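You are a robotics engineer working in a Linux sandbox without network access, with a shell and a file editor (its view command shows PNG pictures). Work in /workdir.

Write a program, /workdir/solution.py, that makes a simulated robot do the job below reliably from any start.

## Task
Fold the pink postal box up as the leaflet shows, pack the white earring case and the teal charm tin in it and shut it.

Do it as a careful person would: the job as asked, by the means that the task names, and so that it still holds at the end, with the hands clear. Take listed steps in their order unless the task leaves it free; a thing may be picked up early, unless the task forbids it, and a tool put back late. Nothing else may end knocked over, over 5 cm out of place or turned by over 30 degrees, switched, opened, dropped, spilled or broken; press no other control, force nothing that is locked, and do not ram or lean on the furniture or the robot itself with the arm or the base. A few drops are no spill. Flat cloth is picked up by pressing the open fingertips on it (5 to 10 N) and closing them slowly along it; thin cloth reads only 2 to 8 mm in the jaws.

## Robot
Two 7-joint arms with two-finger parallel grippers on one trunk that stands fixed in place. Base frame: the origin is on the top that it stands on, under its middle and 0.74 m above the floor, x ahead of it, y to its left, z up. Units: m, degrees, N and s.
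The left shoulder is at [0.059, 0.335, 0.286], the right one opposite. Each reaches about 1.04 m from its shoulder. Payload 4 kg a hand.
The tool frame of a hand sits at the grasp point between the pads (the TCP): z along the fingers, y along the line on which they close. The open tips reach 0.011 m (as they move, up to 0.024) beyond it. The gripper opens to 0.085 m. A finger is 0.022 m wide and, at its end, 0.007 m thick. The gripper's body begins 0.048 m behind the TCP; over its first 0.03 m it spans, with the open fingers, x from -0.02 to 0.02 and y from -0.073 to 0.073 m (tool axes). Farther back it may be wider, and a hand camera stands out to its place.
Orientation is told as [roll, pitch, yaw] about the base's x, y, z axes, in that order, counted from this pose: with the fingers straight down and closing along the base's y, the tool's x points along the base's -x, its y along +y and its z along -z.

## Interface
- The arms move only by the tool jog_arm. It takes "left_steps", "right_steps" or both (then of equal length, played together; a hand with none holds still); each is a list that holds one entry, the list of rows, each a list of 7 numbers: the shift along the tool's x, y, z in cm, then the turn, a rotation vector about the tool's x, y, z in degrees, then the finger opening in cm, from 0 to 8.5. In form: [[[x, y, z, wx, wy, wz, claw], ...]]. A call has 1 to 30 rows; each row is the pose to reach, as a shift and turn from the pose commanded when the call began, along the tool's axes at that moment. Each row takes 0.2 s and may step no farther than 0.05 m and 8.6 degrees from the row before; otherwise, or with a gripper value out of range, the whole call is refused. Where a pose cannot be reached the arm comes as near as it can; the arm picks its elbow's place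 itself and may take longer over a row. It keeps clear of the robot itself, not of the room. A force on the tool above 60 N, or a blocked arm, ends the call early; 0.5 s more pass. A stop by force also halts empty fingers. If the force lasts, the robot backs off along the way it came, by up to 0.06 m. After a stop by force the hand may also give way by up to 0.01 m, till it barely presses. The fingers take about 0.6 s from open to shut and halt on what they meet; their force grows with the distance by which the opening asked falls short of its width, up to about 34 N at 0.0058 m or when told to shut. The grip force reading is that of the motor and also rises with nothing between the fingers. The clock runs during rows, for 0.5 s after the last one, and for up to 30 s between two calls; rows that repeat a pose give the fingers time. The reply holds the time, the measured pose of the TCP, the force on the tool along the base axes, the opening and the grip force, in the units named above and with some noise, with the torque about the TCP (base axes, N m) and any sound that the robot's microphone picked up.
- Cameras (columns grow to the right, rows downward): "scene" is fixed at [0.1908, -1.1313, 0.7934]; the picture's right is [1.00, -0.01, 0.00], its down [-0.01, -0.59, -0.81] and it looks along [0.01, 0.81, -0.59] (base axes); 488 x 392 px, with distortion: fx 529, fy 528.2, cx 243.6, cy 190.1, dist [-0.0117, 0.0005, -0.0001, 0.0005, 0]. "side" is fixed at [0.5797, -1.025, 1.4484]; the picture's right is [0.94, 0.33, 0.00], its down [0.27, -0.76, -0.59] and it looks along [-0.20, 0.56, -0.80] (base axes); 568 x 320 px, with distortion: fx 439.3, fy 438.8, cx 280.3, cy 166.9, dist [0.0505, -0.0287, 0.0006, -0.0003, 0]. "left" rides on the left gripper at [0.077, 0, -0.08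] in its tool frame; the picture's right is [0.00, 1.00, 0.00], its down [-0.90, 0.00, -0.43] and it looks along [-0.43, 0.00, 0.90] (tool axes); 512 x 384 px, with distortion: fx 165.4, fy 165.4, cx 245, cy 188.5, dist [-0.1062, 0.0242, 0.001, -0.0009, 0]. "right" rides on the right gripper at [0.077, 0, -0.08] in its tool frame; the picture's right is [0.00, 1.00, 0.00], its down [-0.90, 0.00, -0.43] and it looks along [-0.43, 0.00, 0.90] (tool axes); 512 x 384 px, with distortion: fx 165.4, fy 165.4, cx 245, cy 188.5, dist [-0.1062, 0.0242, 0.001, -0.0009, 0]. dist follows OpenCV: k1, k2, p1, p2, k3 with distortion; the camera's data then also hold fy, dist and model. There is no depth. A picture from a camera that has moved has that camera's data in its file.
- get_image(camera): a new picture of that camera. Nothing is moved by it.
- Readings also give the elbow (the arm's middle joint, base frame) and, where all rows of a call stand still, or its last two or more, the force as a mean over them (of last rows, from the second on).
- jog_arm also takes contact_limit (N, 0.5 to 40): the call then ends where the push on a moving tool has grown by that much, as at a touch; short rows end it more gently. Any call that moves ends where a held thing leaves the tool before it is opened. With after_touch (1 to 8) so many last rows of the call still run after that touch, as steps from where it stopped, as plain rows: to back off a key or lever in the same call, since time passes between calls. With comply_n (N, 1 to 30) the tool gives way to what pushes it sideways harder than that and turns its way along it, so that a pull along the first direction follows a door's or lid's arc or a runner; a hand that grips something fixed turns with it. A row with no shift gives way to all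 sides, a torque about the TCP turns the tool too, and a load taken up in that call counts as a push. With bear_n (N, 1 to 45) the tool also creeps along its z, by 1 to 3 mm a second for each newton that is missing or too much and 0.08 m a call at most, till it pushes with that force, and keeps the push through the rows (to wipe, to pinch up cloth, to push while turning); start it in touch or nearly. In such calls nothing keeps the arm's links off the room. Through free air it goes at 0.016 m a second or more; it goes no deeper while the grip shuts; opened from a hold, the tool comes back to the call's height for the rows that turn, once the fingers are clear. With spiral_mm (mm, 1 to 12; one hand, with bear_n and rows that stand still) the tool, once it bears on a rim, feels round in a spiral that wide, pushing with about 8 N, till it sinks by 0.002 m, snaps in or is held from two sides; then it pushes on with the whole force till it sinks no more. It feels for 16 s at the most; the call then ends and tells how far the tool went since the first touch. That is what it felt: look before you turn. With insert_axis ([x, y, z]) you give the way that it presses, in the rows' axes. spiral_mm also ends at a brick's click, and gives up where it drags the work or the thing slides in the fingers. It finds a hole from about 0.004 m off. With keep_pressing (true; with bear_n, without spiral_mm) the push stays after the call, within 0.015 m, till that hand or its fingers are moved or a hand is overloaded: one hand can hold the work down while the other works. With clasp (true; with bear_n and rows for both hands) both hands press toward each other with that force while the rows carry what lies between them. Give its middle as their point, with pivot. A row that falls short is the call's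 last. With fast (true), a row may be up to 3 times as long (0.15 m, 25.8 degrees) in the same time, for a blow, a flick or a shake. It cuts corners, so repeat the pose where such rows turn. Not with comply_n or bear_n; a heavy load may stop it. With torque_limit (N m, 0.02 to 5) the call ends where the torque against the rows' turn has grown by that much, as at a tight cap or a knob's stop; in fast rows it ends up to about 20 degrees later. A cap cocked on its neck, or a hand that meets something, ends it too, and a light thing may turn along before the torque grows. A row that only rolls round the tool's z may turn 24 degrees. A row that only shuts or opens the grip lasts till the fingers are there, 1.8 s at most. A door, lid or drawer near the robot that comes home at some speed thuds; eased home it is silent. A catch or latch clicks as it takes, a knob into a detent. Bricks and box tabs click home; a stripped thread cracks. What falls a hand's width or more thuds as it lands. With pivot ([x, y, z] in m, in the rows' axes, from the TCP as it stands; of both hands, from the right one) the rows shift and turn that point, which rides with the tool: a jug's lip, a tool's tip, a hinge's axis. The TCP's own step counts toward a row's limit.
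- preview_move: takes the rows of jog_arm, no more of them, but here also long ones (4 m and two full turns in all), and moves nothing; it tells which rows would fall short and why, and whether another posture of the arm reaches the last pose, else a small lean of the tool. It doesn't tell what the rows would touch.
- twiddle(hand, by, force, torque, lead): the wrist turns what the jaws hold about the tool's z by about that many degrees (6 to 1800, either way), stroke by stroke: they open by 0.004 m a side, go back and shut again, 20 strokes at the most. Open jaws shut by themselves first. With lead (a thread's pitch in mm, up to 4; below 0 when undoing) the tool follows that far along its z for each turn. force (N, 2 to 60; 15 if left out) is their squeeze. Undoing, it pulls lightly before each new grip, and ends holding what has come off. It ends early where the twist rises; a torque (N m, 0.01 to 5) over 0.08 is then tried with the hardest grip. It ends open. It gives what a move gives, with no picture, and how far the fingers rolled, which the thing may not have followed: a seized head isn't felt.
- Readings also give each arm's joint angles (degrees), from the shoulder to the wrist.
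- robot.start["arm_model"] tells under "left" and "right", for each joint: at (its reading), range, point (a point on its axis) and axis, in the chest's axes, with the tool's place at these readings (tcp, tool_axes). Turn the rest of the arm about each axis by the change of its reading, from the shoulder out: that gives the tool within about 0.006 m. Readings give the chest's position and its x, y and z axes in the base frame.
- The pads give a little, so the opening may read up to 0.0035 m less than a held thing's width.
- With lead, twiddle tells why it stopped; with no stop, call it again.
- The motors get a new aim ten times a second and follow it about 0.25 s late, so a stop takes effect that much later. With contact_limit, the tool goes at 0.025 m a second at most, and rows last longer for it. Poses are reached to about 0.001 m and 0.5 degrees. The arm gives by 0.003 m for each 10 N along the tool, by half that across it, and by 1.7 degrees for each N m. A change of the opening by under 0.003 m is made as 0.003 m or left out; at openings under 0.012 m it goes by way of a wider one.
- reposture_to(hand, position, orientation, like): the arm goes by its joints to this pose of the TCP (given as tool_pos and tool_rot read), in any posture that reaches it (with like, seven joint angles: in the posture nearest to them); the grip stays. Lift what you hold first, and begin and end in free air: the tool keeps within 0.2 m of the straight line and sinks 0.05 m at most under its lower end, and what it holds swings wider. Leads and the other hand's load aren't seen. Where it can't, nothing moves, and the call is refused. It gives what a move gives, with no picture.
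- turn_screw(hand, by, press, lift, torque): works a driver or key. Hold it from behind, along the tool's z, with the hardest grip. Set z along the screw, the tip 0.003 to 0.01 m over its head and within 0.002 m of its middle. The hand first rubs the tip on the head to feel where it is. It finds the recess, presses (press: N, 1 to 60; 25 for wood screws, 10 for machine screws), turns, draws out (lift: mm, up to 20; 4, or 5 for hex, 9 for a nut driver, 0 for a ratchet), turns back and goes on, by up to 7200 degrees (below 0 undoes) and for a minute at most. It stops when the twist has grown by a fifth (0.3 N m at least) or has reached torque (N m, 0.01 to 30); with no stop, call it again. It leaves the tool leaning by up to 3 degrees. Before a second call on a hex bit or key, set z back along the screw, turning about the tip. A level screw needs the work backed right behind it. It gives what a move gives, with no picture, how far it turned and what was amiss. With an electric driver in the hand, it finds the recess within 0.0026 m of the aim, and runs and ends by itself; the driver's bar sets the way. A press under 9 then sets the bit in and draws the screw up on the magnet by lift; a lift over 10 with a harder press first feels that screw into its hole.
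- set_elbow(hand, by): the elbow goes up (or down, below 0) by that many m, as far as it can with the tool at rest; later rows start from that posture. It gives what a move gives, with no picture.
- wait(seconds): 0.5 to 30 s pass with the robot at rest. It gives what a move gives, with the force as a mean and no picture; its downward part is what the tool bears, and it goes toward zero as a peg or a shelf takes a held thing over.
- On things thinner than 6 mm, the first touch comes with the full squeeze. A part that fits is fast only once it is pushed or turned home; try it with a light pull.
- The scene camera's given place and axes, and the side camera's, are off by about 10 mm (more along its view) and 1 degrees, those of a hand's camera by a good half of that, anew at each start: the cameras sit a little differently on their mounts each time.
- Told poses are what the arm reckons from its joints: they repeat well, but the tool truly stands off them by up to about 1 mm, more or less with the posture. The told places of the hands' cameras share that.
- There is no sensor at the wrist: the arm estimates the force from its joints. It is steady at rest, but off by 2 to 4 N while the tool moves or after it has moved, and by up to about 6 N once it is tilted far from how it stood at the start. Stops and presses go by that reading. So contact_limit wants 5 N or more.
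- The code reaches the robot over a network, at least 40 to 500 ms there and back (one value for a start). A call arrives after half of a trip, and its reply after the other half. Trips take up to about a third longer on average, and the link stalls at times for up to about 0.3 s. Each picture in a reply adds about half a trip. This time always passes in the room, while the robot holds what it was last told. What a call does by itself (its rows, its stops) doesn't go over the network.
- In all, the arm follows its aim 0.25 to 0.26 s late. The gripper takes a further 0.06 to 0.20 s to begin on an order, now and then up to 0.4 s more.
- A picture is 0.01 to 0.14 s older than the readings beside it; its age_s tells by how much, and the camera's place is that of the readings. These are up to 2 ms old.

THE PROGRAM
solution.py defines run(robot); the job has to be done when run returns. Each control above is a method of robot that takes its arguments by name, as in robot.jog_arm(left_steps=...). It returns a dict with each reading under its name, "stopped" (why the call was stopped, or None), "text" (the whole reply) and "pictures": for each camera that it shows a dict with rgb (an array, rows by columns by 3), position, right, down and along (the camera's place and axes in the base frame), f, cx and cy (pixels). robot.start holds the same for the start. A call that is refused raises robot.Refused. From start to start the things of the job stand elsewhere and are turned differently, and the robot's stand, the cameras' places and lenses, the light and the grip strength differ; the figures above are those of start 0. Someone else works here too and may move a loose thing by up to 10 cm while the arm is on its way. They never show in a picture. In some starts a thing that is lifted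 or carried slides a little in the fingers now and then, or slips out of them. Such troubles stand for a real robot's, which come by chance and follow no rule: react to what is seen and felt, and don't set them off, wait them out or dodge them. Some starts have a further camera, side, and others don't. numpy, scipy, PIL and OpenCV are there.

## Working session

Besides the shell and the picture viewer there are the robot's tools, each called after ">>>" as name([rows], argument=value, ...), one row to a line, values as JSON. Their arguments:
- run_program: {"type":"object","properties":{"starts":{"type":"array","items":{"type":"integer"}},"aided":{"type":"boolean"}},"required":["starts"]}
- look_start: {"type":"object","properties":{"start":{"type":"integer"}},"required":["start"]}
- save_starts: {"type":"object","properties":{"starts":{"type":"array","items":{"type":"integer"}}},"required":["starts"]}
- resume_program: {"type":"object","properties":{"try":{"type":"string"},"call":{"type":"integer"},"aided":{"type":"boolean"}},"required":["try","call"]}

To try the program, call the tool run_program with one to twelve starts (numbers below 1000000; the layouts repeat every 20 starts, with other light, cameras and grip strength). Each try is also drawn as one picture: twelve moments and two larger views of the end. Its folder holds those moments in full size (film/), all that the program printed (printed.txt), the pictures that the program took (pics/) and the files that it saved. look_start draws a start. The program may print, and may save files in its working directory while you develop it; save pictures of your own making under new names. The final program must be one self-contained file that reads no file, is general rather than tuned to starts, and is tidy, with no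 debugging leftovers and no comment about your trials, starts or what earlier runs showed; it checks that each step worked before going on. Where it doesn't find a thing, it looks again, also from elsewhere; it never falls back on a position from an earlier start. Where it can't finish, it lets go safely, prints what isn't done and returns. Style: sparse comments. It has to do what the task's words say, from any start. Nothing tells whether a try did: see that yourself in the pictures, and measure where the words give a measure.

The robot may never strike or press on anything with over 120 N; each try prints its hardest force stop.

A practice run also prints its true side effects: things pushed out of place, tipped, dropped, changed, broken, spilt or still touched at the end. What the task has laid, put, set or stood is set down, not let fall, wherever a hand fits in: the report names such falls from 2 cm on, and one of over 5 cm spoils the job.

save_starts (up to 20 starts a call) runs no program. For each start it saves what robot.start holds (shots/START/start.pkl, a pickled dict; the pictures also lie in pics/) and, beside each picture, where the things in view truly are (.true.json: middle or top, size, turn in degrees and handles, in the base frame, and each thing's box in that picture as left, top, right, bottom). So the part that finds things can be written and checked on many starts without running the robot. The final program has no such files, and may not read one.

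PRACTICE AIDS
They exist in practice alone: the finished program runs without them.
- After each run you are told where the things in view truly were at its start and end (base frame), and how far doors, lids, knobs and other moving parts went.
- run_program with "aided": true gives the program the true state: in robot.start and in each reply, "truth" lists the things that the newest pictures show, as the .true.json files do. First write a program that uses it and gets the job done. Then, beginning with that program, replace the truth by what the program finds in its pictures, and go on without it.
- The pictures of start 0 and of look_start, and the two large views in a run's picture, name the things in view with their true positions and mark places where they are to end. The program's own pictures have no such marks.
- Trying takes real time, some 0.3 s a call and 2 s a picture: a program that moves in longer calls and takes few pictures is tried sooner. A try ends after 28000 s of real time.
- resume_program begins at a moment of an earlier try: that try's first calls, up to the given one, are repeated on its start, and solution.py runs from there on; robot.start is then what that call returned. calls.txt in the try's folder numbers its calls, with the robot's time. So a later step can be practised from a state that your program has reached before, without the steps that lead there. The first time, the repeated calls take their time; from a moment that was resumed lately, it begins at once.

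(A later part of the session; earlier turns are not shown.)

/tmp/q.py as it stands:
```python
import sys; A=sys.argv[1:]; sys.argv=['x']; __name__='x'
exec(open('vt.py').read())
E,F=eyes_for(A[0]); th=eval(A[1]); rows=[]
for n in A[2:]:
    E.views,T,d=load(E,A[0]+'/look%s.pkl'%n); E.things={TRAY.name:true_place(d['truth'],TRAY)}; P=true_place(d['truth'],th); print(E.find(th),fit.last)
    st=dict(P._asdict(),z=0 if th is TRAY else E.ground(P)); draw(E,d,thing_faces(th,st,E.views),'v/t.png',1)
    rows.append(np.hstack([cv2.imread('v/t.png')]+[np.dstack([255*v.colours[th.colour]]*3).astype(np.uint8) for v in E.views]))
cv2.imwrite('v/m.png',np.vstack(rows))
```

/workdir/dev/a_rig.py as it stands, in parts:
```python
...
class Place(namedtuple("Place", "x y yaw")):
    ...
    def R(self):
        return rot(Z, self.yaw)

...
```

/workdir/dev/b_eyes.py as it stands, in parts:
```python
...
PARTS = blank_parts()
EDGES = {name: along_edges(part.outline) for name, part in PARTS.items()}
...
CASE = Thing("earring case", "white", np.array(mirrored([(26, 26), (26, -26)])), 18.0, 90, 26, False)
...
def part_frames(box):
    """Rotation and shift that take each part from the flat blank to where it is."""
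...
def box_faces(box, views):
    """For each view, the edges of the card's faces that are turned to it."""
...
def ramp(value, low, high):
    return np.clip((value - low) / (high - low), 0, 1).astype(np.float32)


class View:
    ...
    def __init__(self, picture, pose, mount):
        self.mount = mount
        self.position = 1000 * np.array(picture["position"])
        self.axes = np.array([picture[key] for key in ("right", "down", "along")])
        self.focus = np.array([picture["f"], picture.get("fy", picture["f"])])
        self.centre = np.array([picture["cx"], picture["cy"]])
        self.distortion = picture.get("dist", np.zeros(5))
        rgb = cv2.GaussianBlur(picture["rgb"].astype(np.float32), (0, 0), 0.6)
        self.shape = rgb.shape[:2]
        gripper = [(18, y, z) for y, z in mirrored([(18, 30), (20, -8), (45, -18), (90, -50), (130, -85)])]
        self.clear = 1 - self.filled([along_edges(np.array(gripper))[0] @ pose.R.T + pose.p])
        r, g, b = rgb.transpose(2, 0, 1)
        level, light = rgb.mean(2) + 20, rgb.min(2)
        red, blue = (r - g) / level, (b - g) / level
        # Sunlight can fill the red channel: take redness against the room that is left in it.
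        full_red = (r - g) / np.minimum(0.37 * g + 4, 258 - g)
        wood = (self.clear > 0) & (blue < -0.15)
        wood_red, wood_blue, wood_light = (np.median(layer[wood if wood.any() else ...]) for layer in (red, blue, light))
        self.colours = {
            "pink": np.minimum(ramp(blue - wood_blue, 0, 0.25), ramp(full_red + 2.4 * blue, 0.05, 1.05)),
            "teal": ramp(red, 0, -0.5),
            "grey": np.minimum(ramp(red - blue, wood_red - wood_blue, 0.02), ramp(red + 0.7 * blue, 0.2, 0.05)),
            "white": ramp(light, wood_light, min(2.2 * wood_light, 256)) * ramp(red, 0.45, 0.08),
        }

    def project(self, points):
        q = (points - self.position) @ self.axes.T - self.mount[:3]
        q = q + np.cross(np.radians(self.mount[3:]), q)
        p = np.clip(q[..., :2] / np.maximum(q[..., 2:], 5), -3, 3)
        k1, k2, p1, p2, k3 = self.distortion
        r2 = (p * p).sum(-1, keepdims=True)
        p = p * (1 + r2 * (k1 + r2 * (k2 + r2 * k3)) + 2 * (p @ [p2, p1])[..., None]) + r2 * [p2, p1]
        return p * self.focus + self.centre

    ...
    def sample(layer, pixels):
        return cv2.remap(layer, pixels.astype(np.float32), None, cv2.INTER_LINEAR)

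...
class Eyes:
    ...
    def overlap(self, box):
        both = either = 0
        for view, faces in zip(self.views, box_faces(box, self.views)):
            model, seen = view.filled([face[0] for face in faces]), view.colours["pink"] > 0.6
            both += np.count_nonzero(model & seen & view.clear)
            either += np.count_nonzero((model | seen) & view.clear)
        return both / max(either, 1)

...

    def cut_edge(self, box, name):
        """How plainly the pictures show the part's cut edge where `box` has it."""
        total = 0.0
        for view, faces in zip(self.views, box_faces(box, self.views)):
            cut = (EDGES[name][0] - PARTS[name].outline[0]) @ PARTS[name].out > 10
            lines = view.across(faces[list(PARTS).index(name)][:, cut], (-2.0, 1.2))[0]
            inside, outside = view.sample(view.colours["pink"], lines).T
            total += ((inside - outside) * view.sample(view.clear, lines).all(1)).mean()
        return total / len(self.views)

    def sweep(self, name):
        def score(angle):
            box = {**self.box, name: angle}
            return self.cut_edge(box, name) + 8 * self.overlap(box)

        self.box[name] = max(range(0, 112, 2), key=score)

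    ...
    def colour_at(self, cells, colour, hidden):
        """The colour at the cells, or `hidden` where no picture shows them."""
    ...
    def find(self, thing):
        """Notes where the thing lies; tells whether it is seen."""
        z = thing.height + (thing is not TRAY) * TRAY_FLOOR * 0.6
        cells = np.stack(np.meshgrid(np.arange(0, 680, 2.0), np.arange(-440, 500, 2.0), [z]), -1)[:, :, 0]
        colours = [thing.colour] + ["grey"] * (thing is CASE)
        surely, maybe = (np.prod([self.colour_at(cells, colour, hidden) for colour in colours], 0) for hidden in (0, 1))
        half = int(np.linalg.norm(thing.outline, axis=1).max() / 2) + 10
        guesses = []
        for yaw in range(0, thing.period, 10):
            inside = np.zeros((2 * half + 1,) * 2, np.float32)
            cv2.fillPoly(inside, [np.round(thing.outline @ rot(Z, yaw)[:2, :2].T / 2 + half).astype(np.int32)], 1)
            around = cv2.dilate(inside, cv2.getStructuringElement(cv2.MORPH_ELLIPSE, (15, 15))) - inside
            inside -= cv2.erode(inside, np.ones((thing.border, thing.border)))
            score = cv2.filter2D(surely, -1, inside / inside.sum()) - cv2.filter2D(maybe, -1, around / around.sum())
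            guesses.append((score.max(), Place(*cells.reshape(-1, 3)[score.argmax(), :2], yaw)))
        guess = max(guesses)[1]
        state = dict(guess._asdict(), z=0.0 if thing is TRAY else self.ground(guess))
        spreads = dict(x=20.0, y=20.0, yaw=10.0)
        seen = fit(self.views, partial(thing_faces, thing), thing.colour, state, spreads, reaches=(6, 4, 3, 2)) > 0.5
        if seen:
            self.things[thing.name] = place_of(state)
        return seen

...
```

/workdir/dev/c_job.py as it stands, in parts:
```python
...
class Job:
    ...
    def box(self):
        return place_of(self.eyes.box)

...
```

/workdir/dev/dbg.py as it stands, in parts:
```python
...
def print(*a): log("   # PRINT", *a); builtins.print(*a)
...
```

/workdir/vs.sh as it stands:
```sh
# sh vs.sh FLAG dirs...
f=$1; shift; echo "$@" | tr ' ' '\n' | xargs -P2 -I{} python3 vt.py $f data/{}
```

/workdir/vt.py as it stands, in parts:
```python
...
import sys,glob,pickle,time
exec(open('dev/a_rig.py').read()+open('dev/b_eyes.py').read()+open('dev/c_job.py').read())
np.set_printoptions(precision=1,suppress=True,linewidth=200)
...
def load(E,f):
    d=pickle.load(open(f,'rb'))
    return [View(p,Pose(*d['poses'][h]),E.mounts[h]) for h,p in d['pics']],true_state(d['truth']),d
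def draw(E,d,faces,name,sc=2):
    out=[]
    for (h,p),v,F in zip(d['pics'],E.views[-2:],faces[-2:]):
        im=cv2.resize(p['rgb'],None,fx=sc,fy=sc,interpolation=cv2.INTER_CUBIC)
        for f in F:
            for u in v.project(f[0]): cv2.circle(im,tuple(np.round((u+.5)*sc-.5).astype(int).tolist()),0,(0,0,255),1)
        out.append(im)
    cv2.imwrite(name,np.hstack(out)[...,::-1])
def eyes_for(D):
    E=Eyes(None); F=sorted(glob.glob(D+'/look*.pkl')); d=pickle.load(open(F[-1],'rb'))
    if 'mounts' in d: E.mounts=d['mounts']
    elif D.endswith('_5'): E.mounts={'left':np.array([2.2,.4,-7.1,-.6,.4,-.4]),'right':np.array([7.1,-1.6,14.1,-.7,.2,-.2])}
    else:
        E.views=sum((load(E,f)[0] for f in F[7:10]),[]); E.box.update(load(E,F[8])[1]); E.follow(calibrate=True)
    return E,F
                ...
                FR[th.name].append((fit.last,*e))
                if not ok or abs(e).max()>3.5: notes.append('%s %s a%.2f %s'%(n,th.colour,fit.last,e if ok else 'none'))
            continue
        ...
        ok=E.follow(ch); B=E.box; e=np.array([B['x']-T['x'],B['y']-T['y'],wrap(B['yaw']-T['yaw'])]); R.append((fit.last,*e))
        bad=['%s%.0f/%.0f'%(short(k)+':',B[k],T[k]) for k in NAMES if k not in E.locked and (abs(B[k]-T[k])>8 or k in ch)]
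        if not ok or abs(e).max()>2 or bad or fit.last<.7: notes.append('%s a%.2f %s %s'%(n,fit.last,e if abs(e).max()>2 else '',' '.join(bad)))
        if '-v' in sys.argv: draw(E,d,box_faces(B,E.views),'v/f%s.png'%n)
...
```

>>> run_program(starts=[108,100,116,137], aided=true)

```text
start 108: the program ran to its end; ended at 921 s after 567 calls; force stops 0; side effects: pb board was pushed out of place; picture: runs/057_start108/film.png
truly, at the start (base frame, m): pink postal box middle [0.303, -0.129, 0.002], turned 78.0 degrees; white earring case middle [0.184, 0.119, 0.017], turned 76.0 degrees; pink postal box inside top [0.301, -0.129, 0.003], turned 78.0 degrees; teal charm tin middle [0.27, 0.098, 0.017], turned 76.0 degrees; pink postal box inner wall middle [0.449, -0.16, 0.002], turned to -0.0 degrees (shut 90.0, open 0.0); pink postal box left front ear middle [0.372, -0.253, 0.002], turned to -0.0 degrees (shut 90.0, open 0.0); pink postal box wall top middle [0.421, -0.154, 0.002], turned to -0.0 degrees (shut 90.0, open 0.0); pink postal box right front ear middle [0.415, -0.043, 0.002], turned to -0.0 degrees (shut 90.0, open 0.0); pink postal box front wall middle [0.393, -0.148, 0.002], turned to -0.0 degrees (shut 90.0, open 0.0); pink postal box right side middle [0.325, -0.024, 0.002], turned to -0.0 degrees (shut 90.0, open 0.0); order board middle [0.228, 0.108, 0.006], turned 76.0 degrees; pink postal box left side middle [0.281, -0.234, 0.002], turned to -0.0 degrees (shut 90.0, open 0.0); pink postal box right back ear middle [0.235, -0.006, 0.002], turned to 0.0 degrees (shut 90.0, open 0.0); pink postal box left back ear middle [0.191, -0.215, 0.002], turned to 0.0 degrees (shut 90.0, open 0.0); pink postal box back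 wall middle [0.212, -0.11, 0.002], turned to -0.0 degrees (shut 90.0, open 0.0); pink postal box right lid wing middle [0.144, 0.002, 0.002], turned to 0.0 degrees (shut 90.0, open 0.0)
truly, at the end (base frame, m): pink postal box middle [0.25, -0.099, 0.002], turned -103.0 degrees; white earring case middle [0.247, 0.24, 0.017], turned 90.0 degrees; pink postal box inside top [0.251, -0.1, 0.003], turned -103.0 degrees; teal charm tin middle [0.335, 0.24, 0.017], turned 90.0 degrees; pink postal box left lid wing middle [0.409, -0.054, 0.089], turned to 83.8 degrees (shut 90.0, open 0.0); pink postal box left back ear middle [0.325, -0.062, 0.028], turned to 85.7 degrees (shut 90.0, open 0.0); pink postal box lid flap middle [0.444, -0.144, 0.131], turned to 58.4 degrees (shut 90.0, open 0.0); pink postal box left side middle [0.268, -0.019, 0.027], turned to 88.9 degrees (shut 90.0, open 0.0); pink postal box lid middle [0.4, -0.134, 0.072], turned to -0.2 degrees (shut 90.0, open 0.0); order board middle [0.292, 0.239, 0.006], turned 90.0 degrees; pink postal box back wall middle [0.334, -0.119, 0.018], turned to 38.9 degrees (shut 90.0, open 0.0); pink postal box left front ear middle [0.2, -0.034, 0.028], turned to 89.6 degrees (shut 90.0, open 0.0); pink postal box wall top middle [0.188, -0.085, 0.053], turned to 81.9 degrees (shut 90.0, open 0.0); pink postal box right lid wing middle [0.373, -0.209, 0.089], turned to 83.7 degrees (shut 90.0, open 0.0); pink postal box inner wall middle [0.192, -0.086, 0.028], turned to 97.2 degrees (shut 90.0, open 0.0); pink postal box right back ear middle [0.301, -0.166, 0.028], turned to 87.5 degrees (shut 90.0, open 0.0)
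truly, parts that move: pink postal box inner wall turns from 90 (shut) to 0 (open) degrees: -0 at the start, -0 to 109.6 on the way, 97.2 at the end; pink postal box left front ear turns from 90 (shut) to 0 (open) degrees: -0 at the start, -11 to 144.3 on the way, 89.6 at the end; pink postal box wall top turns from 90 (shut) to 0 (open) degrees: -0 at the start, -0 to 97.8 on the way, 81.9 at the end; pink postal box right front ear turns from 90 (shut) to 0 (open) degrees: -0 at the start, -9.9 to 143.9 on the way, 89.6 at the end; pink postal box front wall turns from 90 (shut) to 0 (open) degrees: -0 at the start, -0 to 90.8 on the way, 89.5 at the end; pink postal box right side turns from 90 (shut) to 0 (open) degrees: -0 at the start, -0 to 139.4 on the way, 88.9 at the end; pink postal box left side turns from 90 (shut) to 0 (open) degrees: -0 at the start, -0 to 139.9 on the way, 88.9 at the end; pink postal box right back ear turns from 90 (shut) to 0 (open) degrees: 0 at the start, -9.9 to 154 on the way, 87.5 at the end
Interrupted: the earring case is no longer where it was
Interrupted: the earring case is no longer where it was
Interrupted: the earring case is no longer where it was
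Interrupted: the earring case is no longer where it was
Interrupted: the earring case is no longer where it was
Interrupted: the earring case is no longer where it was
Interrupted: the earring case is no longer where it was
Interrupted: the earring case is no longer where it was
Interrupted: the earring case is no longer where it was
Interrupted: the earring case is no longer where it was
Gave up, as it did not work in 10 attempts. Not done: pack the case and the tin; shut the lid; put the tray back and check the lid.

start 100: the program ran to its end; ended at 712 s after 341 calls; force stops 0; side effects: pb board was pushed out of place; picture: runs/057_start100/film.png
truly, at the start (base frame, m): pink postal box middle [0.287, -0.189, 0.002], turned 54.0 degrees; white earring case middle [0.37, 0.164, 0.017], turned -55.0 degrees; pink postal box inside top [0.286, -0.188, 0.003], turned 54.0 degrees; teal charm tin middle [0.298, 0.114, 0.017], turned -55.0 degrees; pink postal box right front ear middle [0.425, -0.156, 0.002], turned to -0.0 degrees (shut 90.0, open 0.0); pink postal box front wall middle [0.362, -0.243, 0.002], turned to -0.0 degrees (shut 90.0, open 0.0); pink postal box wall top middle [0.386, -0.26, 0.002], turned to -0.0 degrees (shut 90.0, open 0.0); pink postal box inner wall middle [0.409, -0.276, 0.002], turned to -0.0 degrees (shut 90.0, open 0.0); pink postal box right side middle [0.35, -0.102, 0.002], turned to -0.0 degrees (shut 90.0, open 0.0); order board middle [0.333, 0.138, 0.006], turned -55.0 degrees; pink postal box right back ear middle [0.275, -0.049, 0.002], turned to 0.0 degrees (shut 90.0, open 0.0); pink postal box left front ear middle [0.3, -0.33, 0.002], turned to -0.0 degrees (shut 90.0, open 0.0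); pink postal box back wall middle [0.212, -0.135, 0.002], turned to -0.0 degrees (shut 90.0, open 0.0); pink postal box left side middle [0.225, -0.276, 0.002], turned to -0.0 degrees (shut 90.0, open 0.0); pink postal box left back ear middle [0.15, -0.223, 0.002], turned to 0.0 degrees (shut 90.0, open 0.0); pink postal box right lid wing middle [0.195, -0.005, 0.002], turned to 0.0 degrees (shut 90.0, open 0.0)
truly, at the end (base frame, m): pink postal box middle [0.198, -0.001, 0.002], turned -90.0 degrees; white earring case middle [0.335, 0.239, 0.017], turned -90.0 degrees; pink postal box inside top [0.2, -0.001, 0.003], turned -90.0 degrees; teal charm tin middle [0.247, 0.238, 0.017], turned -90.0 degrees; pink postal box left back ear middle [0.261, 0.052, 0.028], turned to 89.3 degrees (shut 90.0, open 0.0); pink postal box right back ear middle [0.261, -0.055, 0.028], turned to 89.6 degrees (shut 90.0, open 0.0); pink postal box left side middle [0.198, 0.081, 0.027], turned to 88.8 degrees (shut 90.0, open 0.0); pink postal box right side middle [0.198, -0.083, 0.027], turned to 88.8 degrees (shut 90.0, open 0.0); order board middle [0.29, 0.238, 0.006], turned -90.0 degrees; pink postal box left lid wing middle [0.38, 0.095, 0.002], turned to 0.1 degrees (shut 90.0, open 0.0); pink postal box right lid wing middle [0.38, -0.097, 0.002], turned to 0.1 degrees (shut 90.0, open 0.0); pink postal box left front ear middle [0.134, 0.051, 0.028], turned to 89.6 degrees (shut 90.0, open 0.0); pink postal box right front ear middle [0.134, -0.054, 0.028], turned to 89.6 degrees (shut 90.0, open 0.0); pink postal box back wall middle [0.29, -0.001, 0.002], turned to 0.0 degrees (shut 90.0, open 0.0); pink postal box wall top middle [0.134, -0.001, 0.053], turned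 to 82.0 degrees (shut 90.0, open 0.0); pink postal box inner wall middle [0.138, -0.001, 0.028], turned to 97.2 degrees (shut 90.0, open 0.0)
truly, parts that move: pink postal box right front ear turns from 90 (shut) to 0 (open) degrees: -0 at the start, -11.1 to 143.2 on the way, 89.6 at the end; pink postal box front wall turns from 90 (shut) to 0 (open) degrees: -0 at the start, -0 to 90.7 on the way, 89.5 at the end; pink postal box wall top turns from 90 (shut) to 0 (open) degrees: -0 at the start, -0 to 97.5 on the way, 82 at the end; pink postal box inner wall turns from 90 (shut) to 0 (open) degrees: -0 at the start, -0.1 to 110.2 on the way, 97.2 at the end; pink postal box right side turns from 90 (shut) to 0 (open) degrees: -0 at the start, -0 to 140 on the way, 88.8 at the end; pink postal box right back ear turns from 90 (shut) to 0 (open) degrees: 0 at the start, -11.1 to 151.5 on the way, 89.6 at the end; pink postal box left front ear turns from 90 (shut) to 0 (open) degrees: -0 at the start, -13.4 to 144.6 on the way, 89.6 at the end; pink postal box back wall turns from 90 (shut) to 0 (open) degrees: -0 at the start, -0.3 to 0.6 on the way, 0 at the end
Gave up, as it did not work in 5 attempts. Not done: fold the back ears and the back wall; fold the lid's wings and flap; pack the case and the tin; shut the lid; put the tray back and check the lid.

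start 116: the program ran to its end; ended at 659 s after 338 calls; force stops 0; side effects: pb board was pushed out of place; picture: runs/057_start116/film.png
truly, at the start (base frame, m): pink postal box middle [0.161, -0.151, 0.002], turned 36.0 degrees; white earring case middle [0.329, -0.013, 0.017], turned 119.0 degrees; pink postal box inside top [0.16, -0.15, 0.003], turned 36.0 degrees; teal charm tin middle [0.406, 0.03, 0.017], turned 119.0 degrees; pink postal box right front ear middle [0.302, -0.163, 0.002], turned to -0.0 degrees (shut 90.0, open 0.0); pink postal box inner wall middle [0.248, -0.272, 0.002], turned to -0.0 degrees (shut 90.0, open 0.0); pink postal box wall top middle [0.232, -0.249, 0.002], turned to -0.0 degrees (shut 90.0, open 0.0); order board middle [0.369, 0.009, 0.006], turned 119.0 degrees; pink postal box front wall middle [0.215, -0.226, 0.002], turned to -0.0 degrees (shut 90.0, open 0.0); pink postal box right side middle [0.248, -0.088, 0.002], turned to -0.0 degrees (shut 90.0, open 0.0); pink postal box left front ear middle [0.128, -0.289, 0.002], turned to -0.0 degrees (shut 90.0, open 0.0); pink postal box left side middle [0.074, -0.214, 0.002], turned to -0.0 degrees (shut 90.0, open 0.0); pink postal box right back ear middle [0.194, -0.014, 0.002], turned to 0.0 degrees (shut 90.0, open 0.0)
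truly, at the end (base frame, m): pink postal box middle [0.299, 0.0, 0.002], turned 86.0 degrees; white earring case middle [0.247, 0.238, 0.017], turned 90.0 degrees; pink postal box inside top [0.297, 0.0, 0.003], turned 86.0 degrees; teal charm tin middle [0.335, 0.238, 0.017], turned 90.0 degrees; pink postal box right side middle [0.305, 0.085, 0.027], turned to 81.0 degrees (shut 90.0, open 0.0); pink postal box left side middle [0.293, -0.086, 0.027], turned to 80.8 degrees (shut 90.0, open 0.0); pink postal box left front ear middle [0.361, -0.062, 0.031], turned to 83.0 degrees (shut 90.0, open 0.0); pink postal box right front ear middle [0.37, 0.051, 0.031], turned to 81.9 degrees (shut 90.0, open 0.0); pink postal box right back ear middle [0.214, 0.092, 0.027], turned to -0.7 degrees (shut 90.0, open 0.0); pink postal box left back ear middle [0.201, -0.079, 0.027], turned to -0.3 degrees (shut 90.0, open 0.0); order board middle [0.292, 0.239, 0.006], turned 90.0 degrees; pink postal box front wall middle [0.391, -0.007, 0.002], turned to 0.4 degrees (shut 90.0, open 0.0); pink postal box back wall middle [0.207, 0.006, 0.002], turned to -0.0 degrees (shut 90.0, open 0.0); pink postal box wall top middle [0.42, -0.009, 0.002], turned to -0.4 degrees (shut 90.0, open 0.0); pink postal box inner wall middle [0.448, -0.011, 0.002], turned to -0.4 degrees (shut 90.0, open 0.0); pink postal box right lid wing middle [0.124, 0.108, 0.002], turned to 0.1 degrees (shut 90.0, open 0.0)
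truly, parts that move: pink postal box right front ear turns from 90 (shut) to 0 (open) degrees: -0 at the start, -11 to 144 on the way, 81.9 at the end; pink postal box inner wall turns from 90 (shut) to 0 (open) degrees: -0 at the start, -0.8 to 0.4 on the way, -0.4 at the end; pink postal box wall top turns from 90 (shut) to 0 (open) degrees: -0 at the start, -0.8 to 0.2 on the way, -0.4 at the end; pink postal box front wall turns from 90 (shut) to 0 (open) degrees: -0 at the start, -0 to 1 on the way, 0.4 at the end; pink postal box right side turns from 90 (shut) to 0 (open) degrees: -0 at the start, -0 to 139.9 on the way, 81 at the end; pink postal box left front ear turns from 90 (shut) to 0 (open) degrees: -0 at the start, -10.2 to 145.3 on the way, 83 at the end; pink postal box left side turns from 90 (shut) to 0 (open) degrees: -0 at the start, -0 to 139.5 on the way, 80.8 at the end; pink postal box right back ear turns from 90 (shut) to 0 (open) degrees: 0 at the start, -11 to 0.7 on the way, -0.7 at the end
Interrupted: the tray's rim is not between the fingers
Gave up, as it did not work in 5 attempts. Not done: fold and lock the front wall; fold the back ears and the back wall; fold the lid's wings and flap; pack the case and the tin; shut the lid; put the tray back and check the lid.

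start 137: the program ran to its end; ended at 545 s after 267 calls; force stops 0; side effects: pb board was pushed out of place; picture: runs/057_start137/film.png
truly, at the start (base frame, m): pink postal box middle [0.266, -0.162, 0.002], turned 101.0 degrees; white earring case middle [0.297, 0.185, 0.017], turned 3.0 degrees; pink postal box inside top [0.264, -0.162, 0.003], turned 101.0 degrees; teal charm tin middle [0.301, 0.097, 0.017], turned 3.0 degrees; pink postal box left front ear middle [0.377, -0.249, 0.002], turned to -0.0 degrees (shut 90.0, open 0.0); pink postal box left side middle [0.286, -0.267, 0.002], turned to -0.0 degrees (shut 90.0, open 0.0); pink postal box inner wall middle [0.413, -0.133, 0.002], turned to -0.0 degrees (shut 90.0, open 0.0); pink postal box wall top middle [0.385, -0.139, 0.002], turned to -0.0 degrees (shut 90.0, open 0.0); pink postal box front wall middle [0.357, -0.144, 0.002], turned to -0.0 degrees (shut 90.0, open 0.0); order board middle [0.299, 0.14, 0.006], turned 3.0 degrees; pink postal box right front ear middle [0.336, -0.039, 0.002], turned to -0.0 degrees (shut 90.0, open 0.0); pink postal box left back ear middle [0.196, -0.285, 0.002], turned to 0.0 degrees (shut 90.0, open 0.0); pink postal box right side middle [0.245, -0.057, 0.002], turned to -0.0 degrees (shut 90.0, open 0.0); pink postal box back wall middle [0.175, -0.18, 0.002], turned to -0.0 degrees (shut 90.0, open 0.0); pink postal box left lid wing middle [0.105, -0.291, 0.002], turned to 0.0 degrees (shut 90.0, open 0.0)
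truly, at the end (base frame, m): pink postal box middle [0.249, -0.103, 0.002], turned 160.0 degrees; white earring case middle [0.333, 0.24, 0.017], turned -90.0 degrees; pink postal box inside top [0.248, -0.105, 0.003], turned 160.0 degrees; teal charm tin middle [0.245, 0.24, 0.017], turned -90.0 degrees; pink postal box inner wall middle [0.286, -0.002, 0.06], turned to 44.3 degrees (shut 90.0, open 0.0); pink postal box wall top middle [0.287, 0.001, 0.032], turned to 23.7 degrees (shut 90.0, open 0.0); pink postal box right front ear middle [0.218, -0.021, 0.032], turned to 82.8 degrees (shut 90.0, open 0.0); pink postal box front wall middle [0.279, -0.02, 0.016], turned to 33.0 degrees (shut 90.0, open 0.0); order board middle [0.288, 0.24, 0.006], turned -90.0 degrees; pink postal box left front ear middle [0.326, -0.06, 0.032], turned to 82.2 degrees (shut 90.0, open 0.0); pink postal box right side middle [0.168, -0.074, 0.027], turned to 79.8 degrees (shut 90.0, open 0.0); pink postal box left side middle [0.33, -0.133, 0.027], turned to 80.5 degrees (shut 90.0, open 0.0); pink postal box right back ear middle [0.137, -0.16, 0.027], turned to -0.3 degrees (shut 90.0, open 0.0); pink postal box back wall middle [0.218, -0.19, 0.002], turned to -0.0 degrees (shut 90.0, open 0.0); pink postal box left back ear middle [0.299, -0.219, 0.027], turned to -0.2 degrees (shut 90.0, open 0.0); pink postal box lid middle [0.188, -0.272, 0.002], turned to -0.0 degrees (shut 90.0, open 0.0)
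truly, parts that move: pink postal box left front ear turns from 90 (shut) to 0 (open) degrees: -0 at the start, -10.9 to 144 on the way, 82.2 at the end; pink postal box left side turns from 90 (shut) to 0 (open) degrees: -0 at the start, -0 to 139.9 on the way, 80.5 at the end; pink postal box inner wall turns from 90 (shut) to 0 (open) degrees: -0 at the start, -0.3 to 121.6 on the way, 44.3 at the end; pink postal box wall top turns from 90 (shut) to 0 (open) degrees: -0 at the start, -0 to 59.8 on the way, 23.7 at the end; pink postal box front wall turns from 90 (shut) to 0 (open) degrees: -0 at the start, -0 to 90.7 on the way, 33 at the end; pink postal box right front ear turns from 90 (shut) to 0 (open) degrees: -0 at the start, -9.4 to 145.3 on the way, 82.8 at the end; pink postal box left back ear turns from 90 (shut) to 0 (open) degrees: 0 at the start, -10.9 to 0.2 on the way, -0.2 at the end; pink postal box right side turns from 90 (shut) to 0 (open) degrees: -0 at the start, -0 to 139.1 on the way, 79.8 at the end
Gave up, as the box was not found. Not done: fold and lock the front wall; fold the back ears and the back wall; fold the lid's wings and flap; pack the case and the tin; shut the lid; put the tray back and check the lid.
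```

```bash
cd /workdir; python3 sm.py 4
```

```text
== runs/057_start137 mean err [ -9.6  44.7 -28.2]
26(266,-161,101) | 31tray | 41tray | 53(263,-108,105) | 64(270,-10,94) | 75(274,-2,91) | 97(274,-1,91) | 113 s+:81/81 | 128 s-:82/81 | 140 e+-:87/84 | 153 e--:87/83 | 175 front:0/0 | 188(297,-1,91) | 207 front:41/41 | 219(282,-2,91) | 243LOSTa0.23(-75.1, 105.9, -174.2) front:42/29 top:0/19 inner:0/40 | 248LOSTa0.14(-19.1, 208.9, -89.2) front:42/28 top:0/17 inner:0/33 | 253LOSTa0.21(-144.1, 80.9, -124.2) front:42/27 inner:0/31 | 259LOSTa0.25(15.9, 291.9, -61.2) front:42/24 top:0/16 inner:0/27 | 265LOSTa0.13(38.9, 111.9, -59.2) front:42/23 top:0/18 inner:0/30 | <266  ['heard: thud']> | < PRINT Gave up, as the box was not found. Not done: fold and lock the front wall; fold the back ears and the back wall; fold the >
== runs/057_start116 mean err [-0.5 -0.4 -0.1]
27(160,-151,36) | 32tray | < PRINT Interrupted: the tray's rim is not between the fingers> | 41tray | 51tray | 62(235,-108,42) | 72(253,-96,43) | 84(277,-15,77) | 94(277,-2,85) | 105(277,-1,87) | 127(277,-0,87) | 142 s+:80/81 | 157 s-:80/81 | 169 e+-:86/82 | 182 e--:87/84 | 203 front:0/0 | 216(295,-1,87) | 235 front:0/1 | 246(282,-1,87) | 265(282,-1,86) | 277(297,-1,87) | 295(296,-1,86) | 306(283,-2,86) | 326(282,-2,86) | 337(298,-1,86) | < PRINT Gave up, as it did not work in 5 attempts. Not done: fold and lock the front wall; fold the back ears and the back wall; f>
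== runs/057_start100 mean err [ 1.1  0.9 -0.4]
25(286,-188,54) | 30tray | 40tray | 52(272,-117,57) | 62(264,-99,58) | 74(277,-10,83) | 84(276,-1,87) | 106(276,-1,87) | 121 s+:81/81 | 136 s-:82/82 | 148 e+-:88/83 | 160 e--:87/83 | 181 front:0/0 | 192(297,-1,88) | 212 front:41/41 | 224(281,-2,87) | <241 roll_front+25 ['heard: click, click']> | 249(283,-3,87) | 265(198,-1,270) | 278 e-+:90/89 | 290 e++:64/88 | 302(198,-0,270) | 315(199,0,270) | 327(199,0,270) | 340(199,0,270) | < PRINT Gave up, as it did not work in 5 attempts. Not done: fold the back ears and the back wall; fold the lid's wings and flap; >
== runs/057_start108 mean err [ 0.3 -0.  -0. ]
26(303,-128,78) | 31tray | 41tray | 53(274,-102,80) | 63(280,-9,89) | 73(277,-4,90) | 95(277,-5,89) | 111 s+:81/81 | 126 s-:81/81 | 138 e+-:85/82 | 151 e--:86/83 | 170 front:0/0 | 182(298,-1,90) | 201 front:41/40 | 212(282,-2,89) | <228 roll_front+25 ['heard: click, click']> | 236(283,-4,89) | 252(198,-0,270) | 264 e-+:87/87 | 276 e++:91/89 | 293 back:43/43 | 309 w-:82/84 | 324 w+:82/84 | 345 flap:55/58 | 359(249,-99,257) | 363(249,-99,257) | 363case? | 368case | 368tin | 374tin | 377case? | < PRINT Interrupted: the earring case is no longer where it was> | 383(249,-100,257) | 383case? | 388case | 388tin | 393tin | 396case? | < PRINT Interrupted: the earring case is no longer where it was> | 402(249,-99,257) | 402case? | 407case | 407tin | 412tin | 416case? | < PRINT Interrupted: the earring case is no longer where it was> | 422(249,-99,257) | 422case? | 427case | 427tin | 432tin | 435case? | < PRINT Interrupted: the earring case is no longer where it was> | 441(249,-99,257) | 441case? | 446case | 446tin | 451tin | 454case? | < PRINT Interrupted: the earring case is no longer where it was> | 460(249,-100,257) | 460case? | 465case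 | 465tin | 470tin | 473case? | < PRINT Interrupted: the earring case is no longer where it was> | 479(249,-99,257) | 479case? | 484case | 484tin | 489tin | 492case? | < PRINT Interrupted: the earring case is no longer where it was> | 498(249,-100,257) | 498case? | 503case | 503tin | 508tin | 511case? | < PRINT Interrupted: the earring case is no longer where it was> | 517(249,-99,257) | 517case? | 522case | 522tin | 527tin | 530case? | < PRINT Interrupted: the earring case is no longer where it was> | 536(249,-99,257) | 536case? | 541case | 541tin | 546tin | 550case? | < PRINT Interrupted: the earring case is no longer where it was> | 556(249,-100,257) | 556case? | 561case | 561tin | 566tin | < PRINT Gave up, as it did not work in 10 attempts. Not done: pack the case and the tin; shut the lid; put the tray back and check>
```

```bash
cd /workdir && for s in 116 100 137; do echo $s; grep -E "^#(16[3-9]|1[7-9][0-9]|2[0-9][0-9]) (begin\+5|fold_up\+(9|10) )" runs/057_start$s/log.txt | sed 's/ Q.*//'| cut -c1-100 | head -12; done; grep -E "^#2(2[0-9]|3[0-9]) " runs/057_start137/log.txt | sed 's/ Q.*//'| cut -c1-150; grep -E "^#2(2[6-9]|3[0-9]|4[0-2]) " runs/057_start100/log.txt | sed 's/ Q.*//'| cut -c1-150; grep -E "^#(3[2-9]|4[0-1]) " runs/057_start116/log.txt | sed 's/ Q.*//'| cut -c1-150
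```

```text
116
#172 begin+5 F0,0,12 F-1,-1,1
#188 begin+5 F0,2,27 F0,-0,7 w60.9
#189 fold_up+9 F0,1,27 F8,-1,5 w61.5
#190 fold_up+10 F-1,1,27 F0,-1,1 w60.5
#221 begin+5 F-1,2,24 F0,-2,6 w60.9
#222 fold_up+9 F-1,2,24 F10,-0,3 w61.5
#223 fold_up+10 F-1,1,24 F0,-1,1 w60.1
#251 begin+5 F-4,1,24 F0,-1,8 w60.9
#252 fold_up+9 F-4,1,24 F4,-0,8 w61.1
#253 fold_up+10 F-4,0,24 F-1,-1,1 w60.5
#281 begin+5 F-2,-0,26 F1,-2,6 w60.9
#282 fold_up+9 F-2,0,26 F14,-2,2 w61.9
100
#166 begin+5 F1,3,26 F2,-2,-0 w60.4
#167 fold_up+9 F1,3,26 F15,-0,-7 w62.4
#168 fold_up+10 F1,3,26 F0,-2,-2 w60.4
#197 begin+5 F0,4,24 F2,-1,0 w60.0
#198 fold_up+9 F0,3,24 F11,-2,-1 w61.6
#199 fold_up+10 fw=46 iw=5 wt=5 F-1,2,24 F2,-1,-0 w60.4
#229 begin+5 F0,3,26 F2,-0,-1
#268 begin+5 F2,1,-1 F-1,-3,14
#281 begin+5 F1,2,15 F2,-2,-1
#293 begin+5 F3,2,14 F0,1,-2
137
#193 begin+5 F1,5,24 F0,-2,-0 w59.5
#194 fold_up+9 F-0,4,24 F10,-0,1 w61.7
#195 fold_up+10 fw=46 iw=5 wt=5 F-1,4,24 F0,-2,0 w60.1
#224 begin+5 F-1,4,24 F1,-2,2
#223 begin+4 F1,0,-0 F2,-2,2
#224 begin+5 F-1,4,24 F1,-2,2
#225 roll_front+13 fw=91 iw=6 lfe=91 rfe=91 rs=79 wt=8 F-1,4,24 F4,-3,0
#226 roll_front+14 fw=88 iw=86 lfe=89 ls=86 rfe=89 rs=86 wt=60 F-0,4,24 F-1,1,5 w26.7
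#227 roll_front+15 iw=96 wt=54 F-0,4,24 F-1,0,3 w34.1
#228 roll_front+17 iw=104 wt=52 F-0,4,24 F-1,1,2 w28.5
#229 roll_front+17 fw=89 iw=111 F-0,3,24 F1,-1,1 w21.7
#230 roll_front+17 iw=120 wt=54 F-1,3,24 F4,-2,-1 w13.6
#231 roll_front+17 iw=122 wt=58 F-1,2,24 F4,-1,1 w9.3
#232 roll_front+17 F-1,2,24 F0,-2,1 w9.3
#233 roll_front+22 fw=52 iw=68 lfe=83 ls=82 rfe=84 rs=81 wt=31 F-0,2,24 F0,-0,0 w30.4
#234 roll_front+24 fw=47 wt=34 F0,2,24 F4,-7,4 w12.4
#235 roll_front+25 fw=37 iw=74 wt=44 F0,2,24 F7,-7,10 w12.7
#236 roll_front+26 box(233,1,3,91,0) fw=27 iw=46 wt=23 F1,1,-2 F0,-0,-2 w3.1
#228 begin+4 F3,-0,-1 F1,1,1
#229 begin+5 F0,3,26 F2,-0,-1
#230 roll_front+13 fw=91 iw=6 lfe=91 rfe=91 wt=7 F0,3,26 F4,-0,-1
#231 roll_front+14 iw=43 lfe=90 ls=90 rfe=90 rs=90 wt=97 F3,1,2 F0,-0,2 w26.8
#232 roll_front+14 iw=46 F3,4,27 F-1,1,2 w27.2
#233 roll_front+15 fw=89 iw=56 F3,3,27 F-2,1,0 w34.4
#234 roll_front+17 iw=80 wt=84 F3,3,27 F2,-0,0 w22.4
#235 roll_front+17 iw=78 wt=86 F3,3,27 F-2,-1,-0 w23.2
#236 roll_front+17 iw=99 ls=88 rs=88 wt=73 F3,3,28 F1,-1,-0 w16.4
#237 roll_front+17 iw=110 wt=70 F2,4,28 F4,-2,1 w9.2
#238 roll_front+17 F2,4,28 F-1,-2,2 w9.2
#239 roll_front+22 iw=103 wt=76 F2,4,28 F1,-2,-2 w30.4
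#240 roll_front+24 F2,4,28 F1,-2,-1
#241 roll_front+25 iw=98 wt=82 F3,4,28 F-1,-5,12
#242 roll_front+26 F1,0,-2 F1,-2,-1
#32 FIND tray a0.94 (367,7,119) err -1.6,-2.1,-0.2
#34 slide_tray+9 F2,-4,0 w19.9 F-1,0,-1
#35 slide_tray+10 F4,-1,3 F-1,0,-1
#36 repeat+12 F-1,-1,0 F-1,0,-1
#41 FIND tray a0.79 (370,7,118) err 0.7,-0.7,-0.8
```

```bash
cd /workdir && for s in 108 100 116 137; do mkdir -p data/057_$s; cp runs/057_start$s/look[0-3]*.pkl data/057_$s; done; rm data/057_137/look2[4-6]*; rm data/057_116/look{2[3-9],3}*; rm data/057_100/look3[1-9]*; cat > /tmp/q4.py <<'E'
import sys; A=sys.argv[1:]; sys.argv=['x']; __name__='x'
exec(open('vt.py').read())
E,F=eyes_for(A[0]); E.views,T,d=load(E,A[0]+'/look%s.pkl'%A[1]); E.box.update(T); name=eval(A[2])
for a in range(56,104,4): b={**T,name:a}; print(a,'%.2f %.3f'%(E.cut_edge(b,name),8*E.overlap(b)),end=' | ')
draw(E,d,box_faces(T,E.views),'v/t.png',2); a=cv2.imread('v/t.png')
p=np.hstack([cv2.resize(np.dstack([255*v.colours['pink']]*3).astype(np.uint8),None,fx=2,fy=2) for v in E.views])
cv2.imwrite('v/n.png',np.vstack([np.hstack([i[20:420,150:900],i[20:420,1174:1924]]) for i in (a,p)]))
E
python3 /tmp/q4.py data/057_100 290 "('ear',1,1)"; python3 /tmp/q.py data/057_108 CASE 377
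```

```text
56 0.04 7.091 | 60 0.04 7.093 | 64 0.04 7.094 | 68 0.03 7.096 | 72 -0.01 7.096 | 76 -0.03 7.093 | 80 -0.01 7.093 | 84 0.02 7.093 | 88 0.01 7.093 | 92 -0.10 7.093 | 96 -0.12 7.093 | 100 -0.09 7.093 | False 0.125
```

View /workdir/v/n.png

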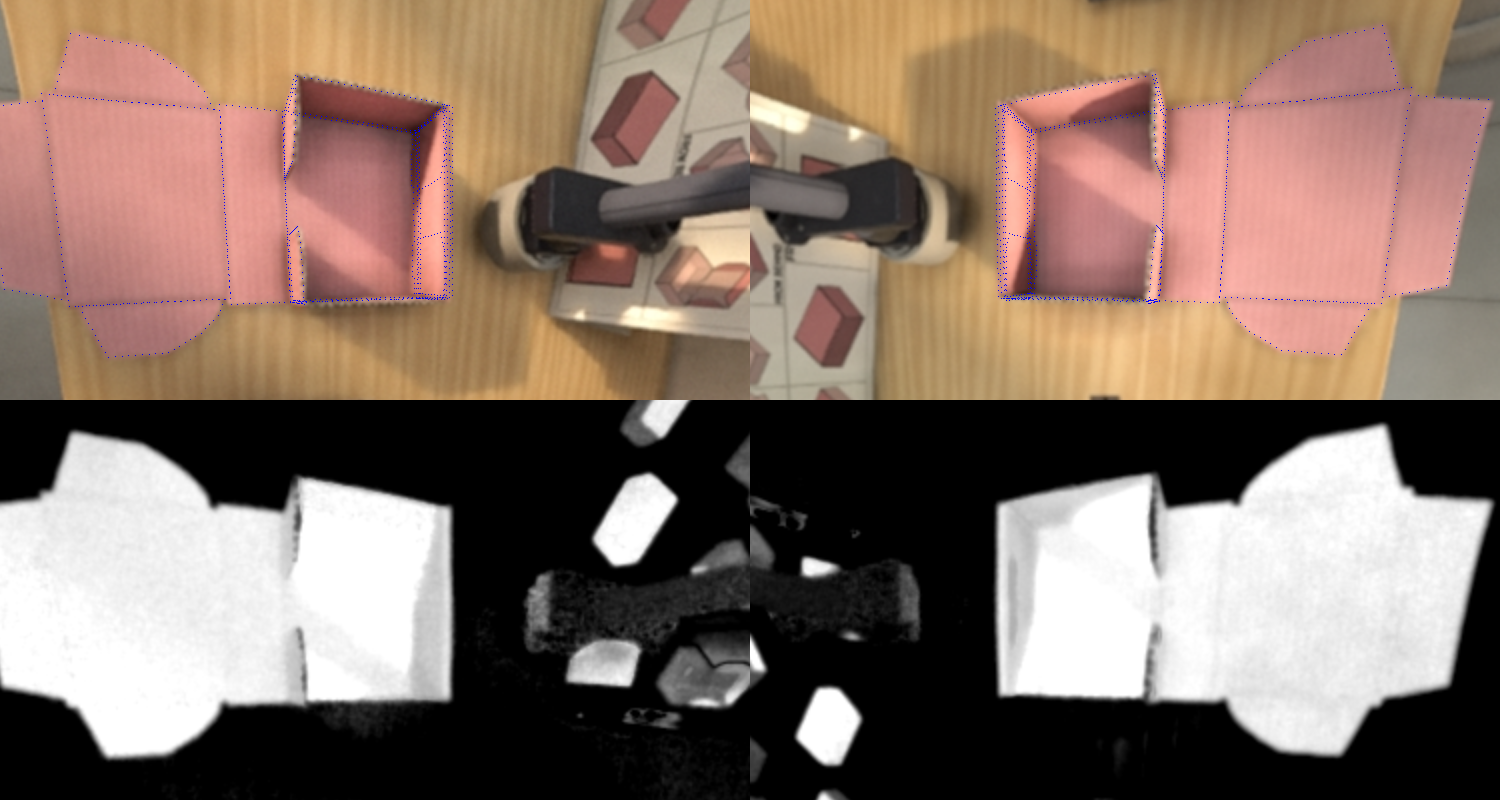

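View /workdir/v/m.png

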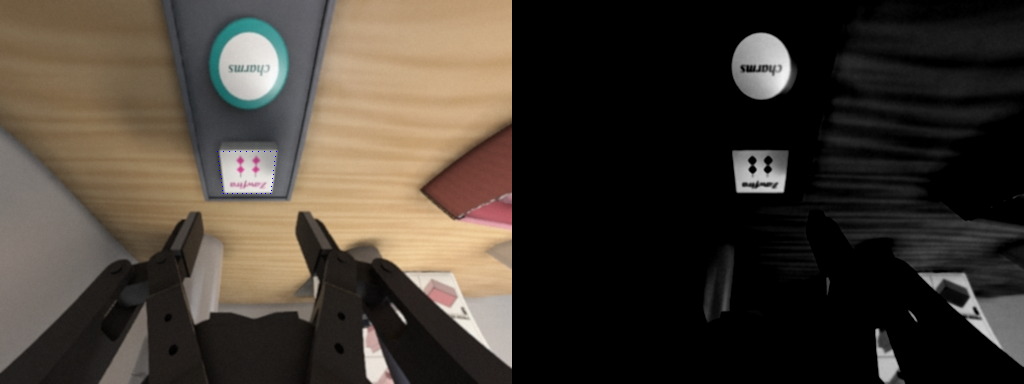

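```bash
cd /workdir && python3 - <<'E'
s=open('dev/b_eyes.py').read()
a=s.index('    def cut_edge(self'); b=s.index('    def sweep(self')
s=s[:a]+'''    def cut_edge(self, box, name):
        """How plainly the pictures show the part's cut edge where `box` has it."""
        (R, shift), part, edge = part_frames(box)[name], PARTS[name], EDGES[name][0]
        cut = edge[(edge - part.outline[0]) @ part.out > 10] @ R.T + shift
        return np.mean([view.sample(view.cuts, view.project(cut)[None]) for view in self.views])

'''+s[b:]
s=s.replace('''        }

    def project(self''','''        }
        self.cuts = (cv2.dilate(self.colours["pink"], np.ones((5, 5))) - self.colours["pink"]) * self.clear

    def project(self''')
s=s.replace("ramp(light, wood_light, min(2.2 * wood_light, 256))","ramp(light, 0.9 * wood_light, min(1.9 * wood_light, 256))")
s=s.replace('''        colours = [thing.colour] + ["grey"] * (thing is CASE)
        surely, maybe = (np.prod([self.colour_at(cells, colour, hidden) for colour in colours], 0) for hidden in (0, 1))
''','''        surely, maybe = (self.colour_at(cells, thing.colour, hidden) for hidden in (0, 1))
        if thing is CASE:
            grey, teal = (self.colour_at(cells, colour, 1) for colour in ("grey", "teal"))
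            surely, maybe = surely * grey - teal, maybe * grey
''')
open('dev/b_eyes.py','w').write(s)
s=open('vt.py').read()
s=s.replace("abs(B[k]-T[k])>8 or k in ch)]","abs(B[k]-T[k])>(12,2.5)[k in ch])]").replace("abs(e).max()>2","abs(e).max()>3")
open('vt.py','w').write(s)
E
sh vs.sh -s 057_100 057_108 057_137 055_119 048_13 | cut -c1-330; sh vs.sh -f 057_100 057_108 057_137 057_116 055_119 056_119 048_13 045_5| grep -vE "^ *$|tray|tin " | cut -c1-250
```

```text
data/057_100 box 27 agree 0.92 min 0.87 rms [1.2 1.  0.4] mean [ 0.9  0.9 -0.4]
    148 a0.88  e+-:87/83 | 160 a0.87  e--:87/83 | 278 a0.93  e-+:0/89 | 290 a0.91  e++:0/88
data/057_108 box 36 agree 0.92 min 0.84 rms [1.1 0.7 0.2] mean [ 0.7  0.3 -0.1]
    138 a0.90  e+-:85/82 | 151 a0.88  e--:96/83 | 264 a0.96  e-+:0/87 | 276 a0.96  e++:2/89 | 345 a0.95  flap:55/58
data/057_137 box 21 agree 0.92 min 0.88 rms [0.7 0.9 0.1] mean [ 0.7  0.7 -0.1]
    140 a0.90  e+-:87/84 | 153 a0.88  e--:92/83
data/048_13 box 25 agree 0.93 min 0.87 rms [0.8 0.5 0.2] mean [ 0.6  0.4 -0.1]
    201 a0.90  e+-:88/83 | 223 a0.88  e--:93/82
data/055_119 box 36 agree 0.92 min 0.87 rms [1.1 2.  0.3] mean [ 0.1  1.9 -0.2]
    009 a0.95 [ 0.   3.  -0.1]  | 035 a0.96 [-0.3  3.4 -0.3]  | 050 a0.95 [-0.9  3.2 -0.3]  | 141 a0.89  e+-:86/83 | 153 a0.88  e--:86/82 | 228 a0.93  e-+:0/88 | 240 a0.92  e++:0/87 | 308 a0.89  flap:54/59
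data/057_100 earring case 9 agree 0.96 min 0.93 rms [1.1 1.5 0.6] mean [ 1.1 -1.3 -0.2]
data/057_108 earring case 14 agree 0.98 min 0.93 rms [1.4 1.5 0.4] mean [ 1.3 -1.4  0.2]
data/057_137 earring case 6 agree 0.98 min 0.96 rms [0.3 1.4 0.5] mean [-0.2 -1.3 -0.1]
data/057_116 earring case 9 agree 0.97 min 0.86 rms [1.1 1.2 0.6] mean [-1.  -0.6 -0.4]
data/056_119 earring case 2 agree 0.98 min 0.96 rms [1.1 1.5 0.5] mean [-0.7  1.5  0.5]
data/055_119 earring case 16 agree 0.98 min 0.96 rms [0.9 1.1 0.3] mean [0.1 1.  0.2]
data/048_13 earring case 9 agree 0.87 min 0.76 rms [1.3 1.1 0.5] mean [ 0.3 -1.  -0.1]
data/045_5 earring case 29 agree 0.98 min 0.85 rms [1.7 1.4 0.8] mean [-1.7 -1.   0.3]
    343 teal a0.64 [-7.8 -0.8 -0. ]
```

```bash
cd /workdir && python3 - <<'E'
s=open('dev/b_eyes.py').read()
s=s.replace('''(cv2.dilate(self.colours["pink"], np.ones((5, 5))) - self.colours["pink"]) * self.clear''','''cv2.morphologyEx(self.colours["pink"], cv2.MORPH_BLACKHAT, np.ones((7, 7))) * self.clear''')
open('dev/b_eyes.py','w').write(s)
E
sh vs.sh -s 057_100 057_108 057_137 055_119 048_13 045_6| grep -v agree | sed 's/ a0...  / /g' | cut -c1-330
```

```text
    148 e+-:87/83 | 160 e--:87/83
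    138 e+-:87/82 | 151 e--:96/83 | 345 flap:55/58
    140 e+-:89/84 | 153 e--:92/83
    201 e+-:98/83 | 223 e--:93/82
    009 a0.95 [ 0.   3.  -0.1]  | 035 a0.96 [-0.3  3.4 -0.3]  | 050 a0.95 [-0.9  3.2 -0.3]  | 141 e+-:86/83 | 153 e--:96/82 | 308 flap:54/59
    136 e--:87/84
```

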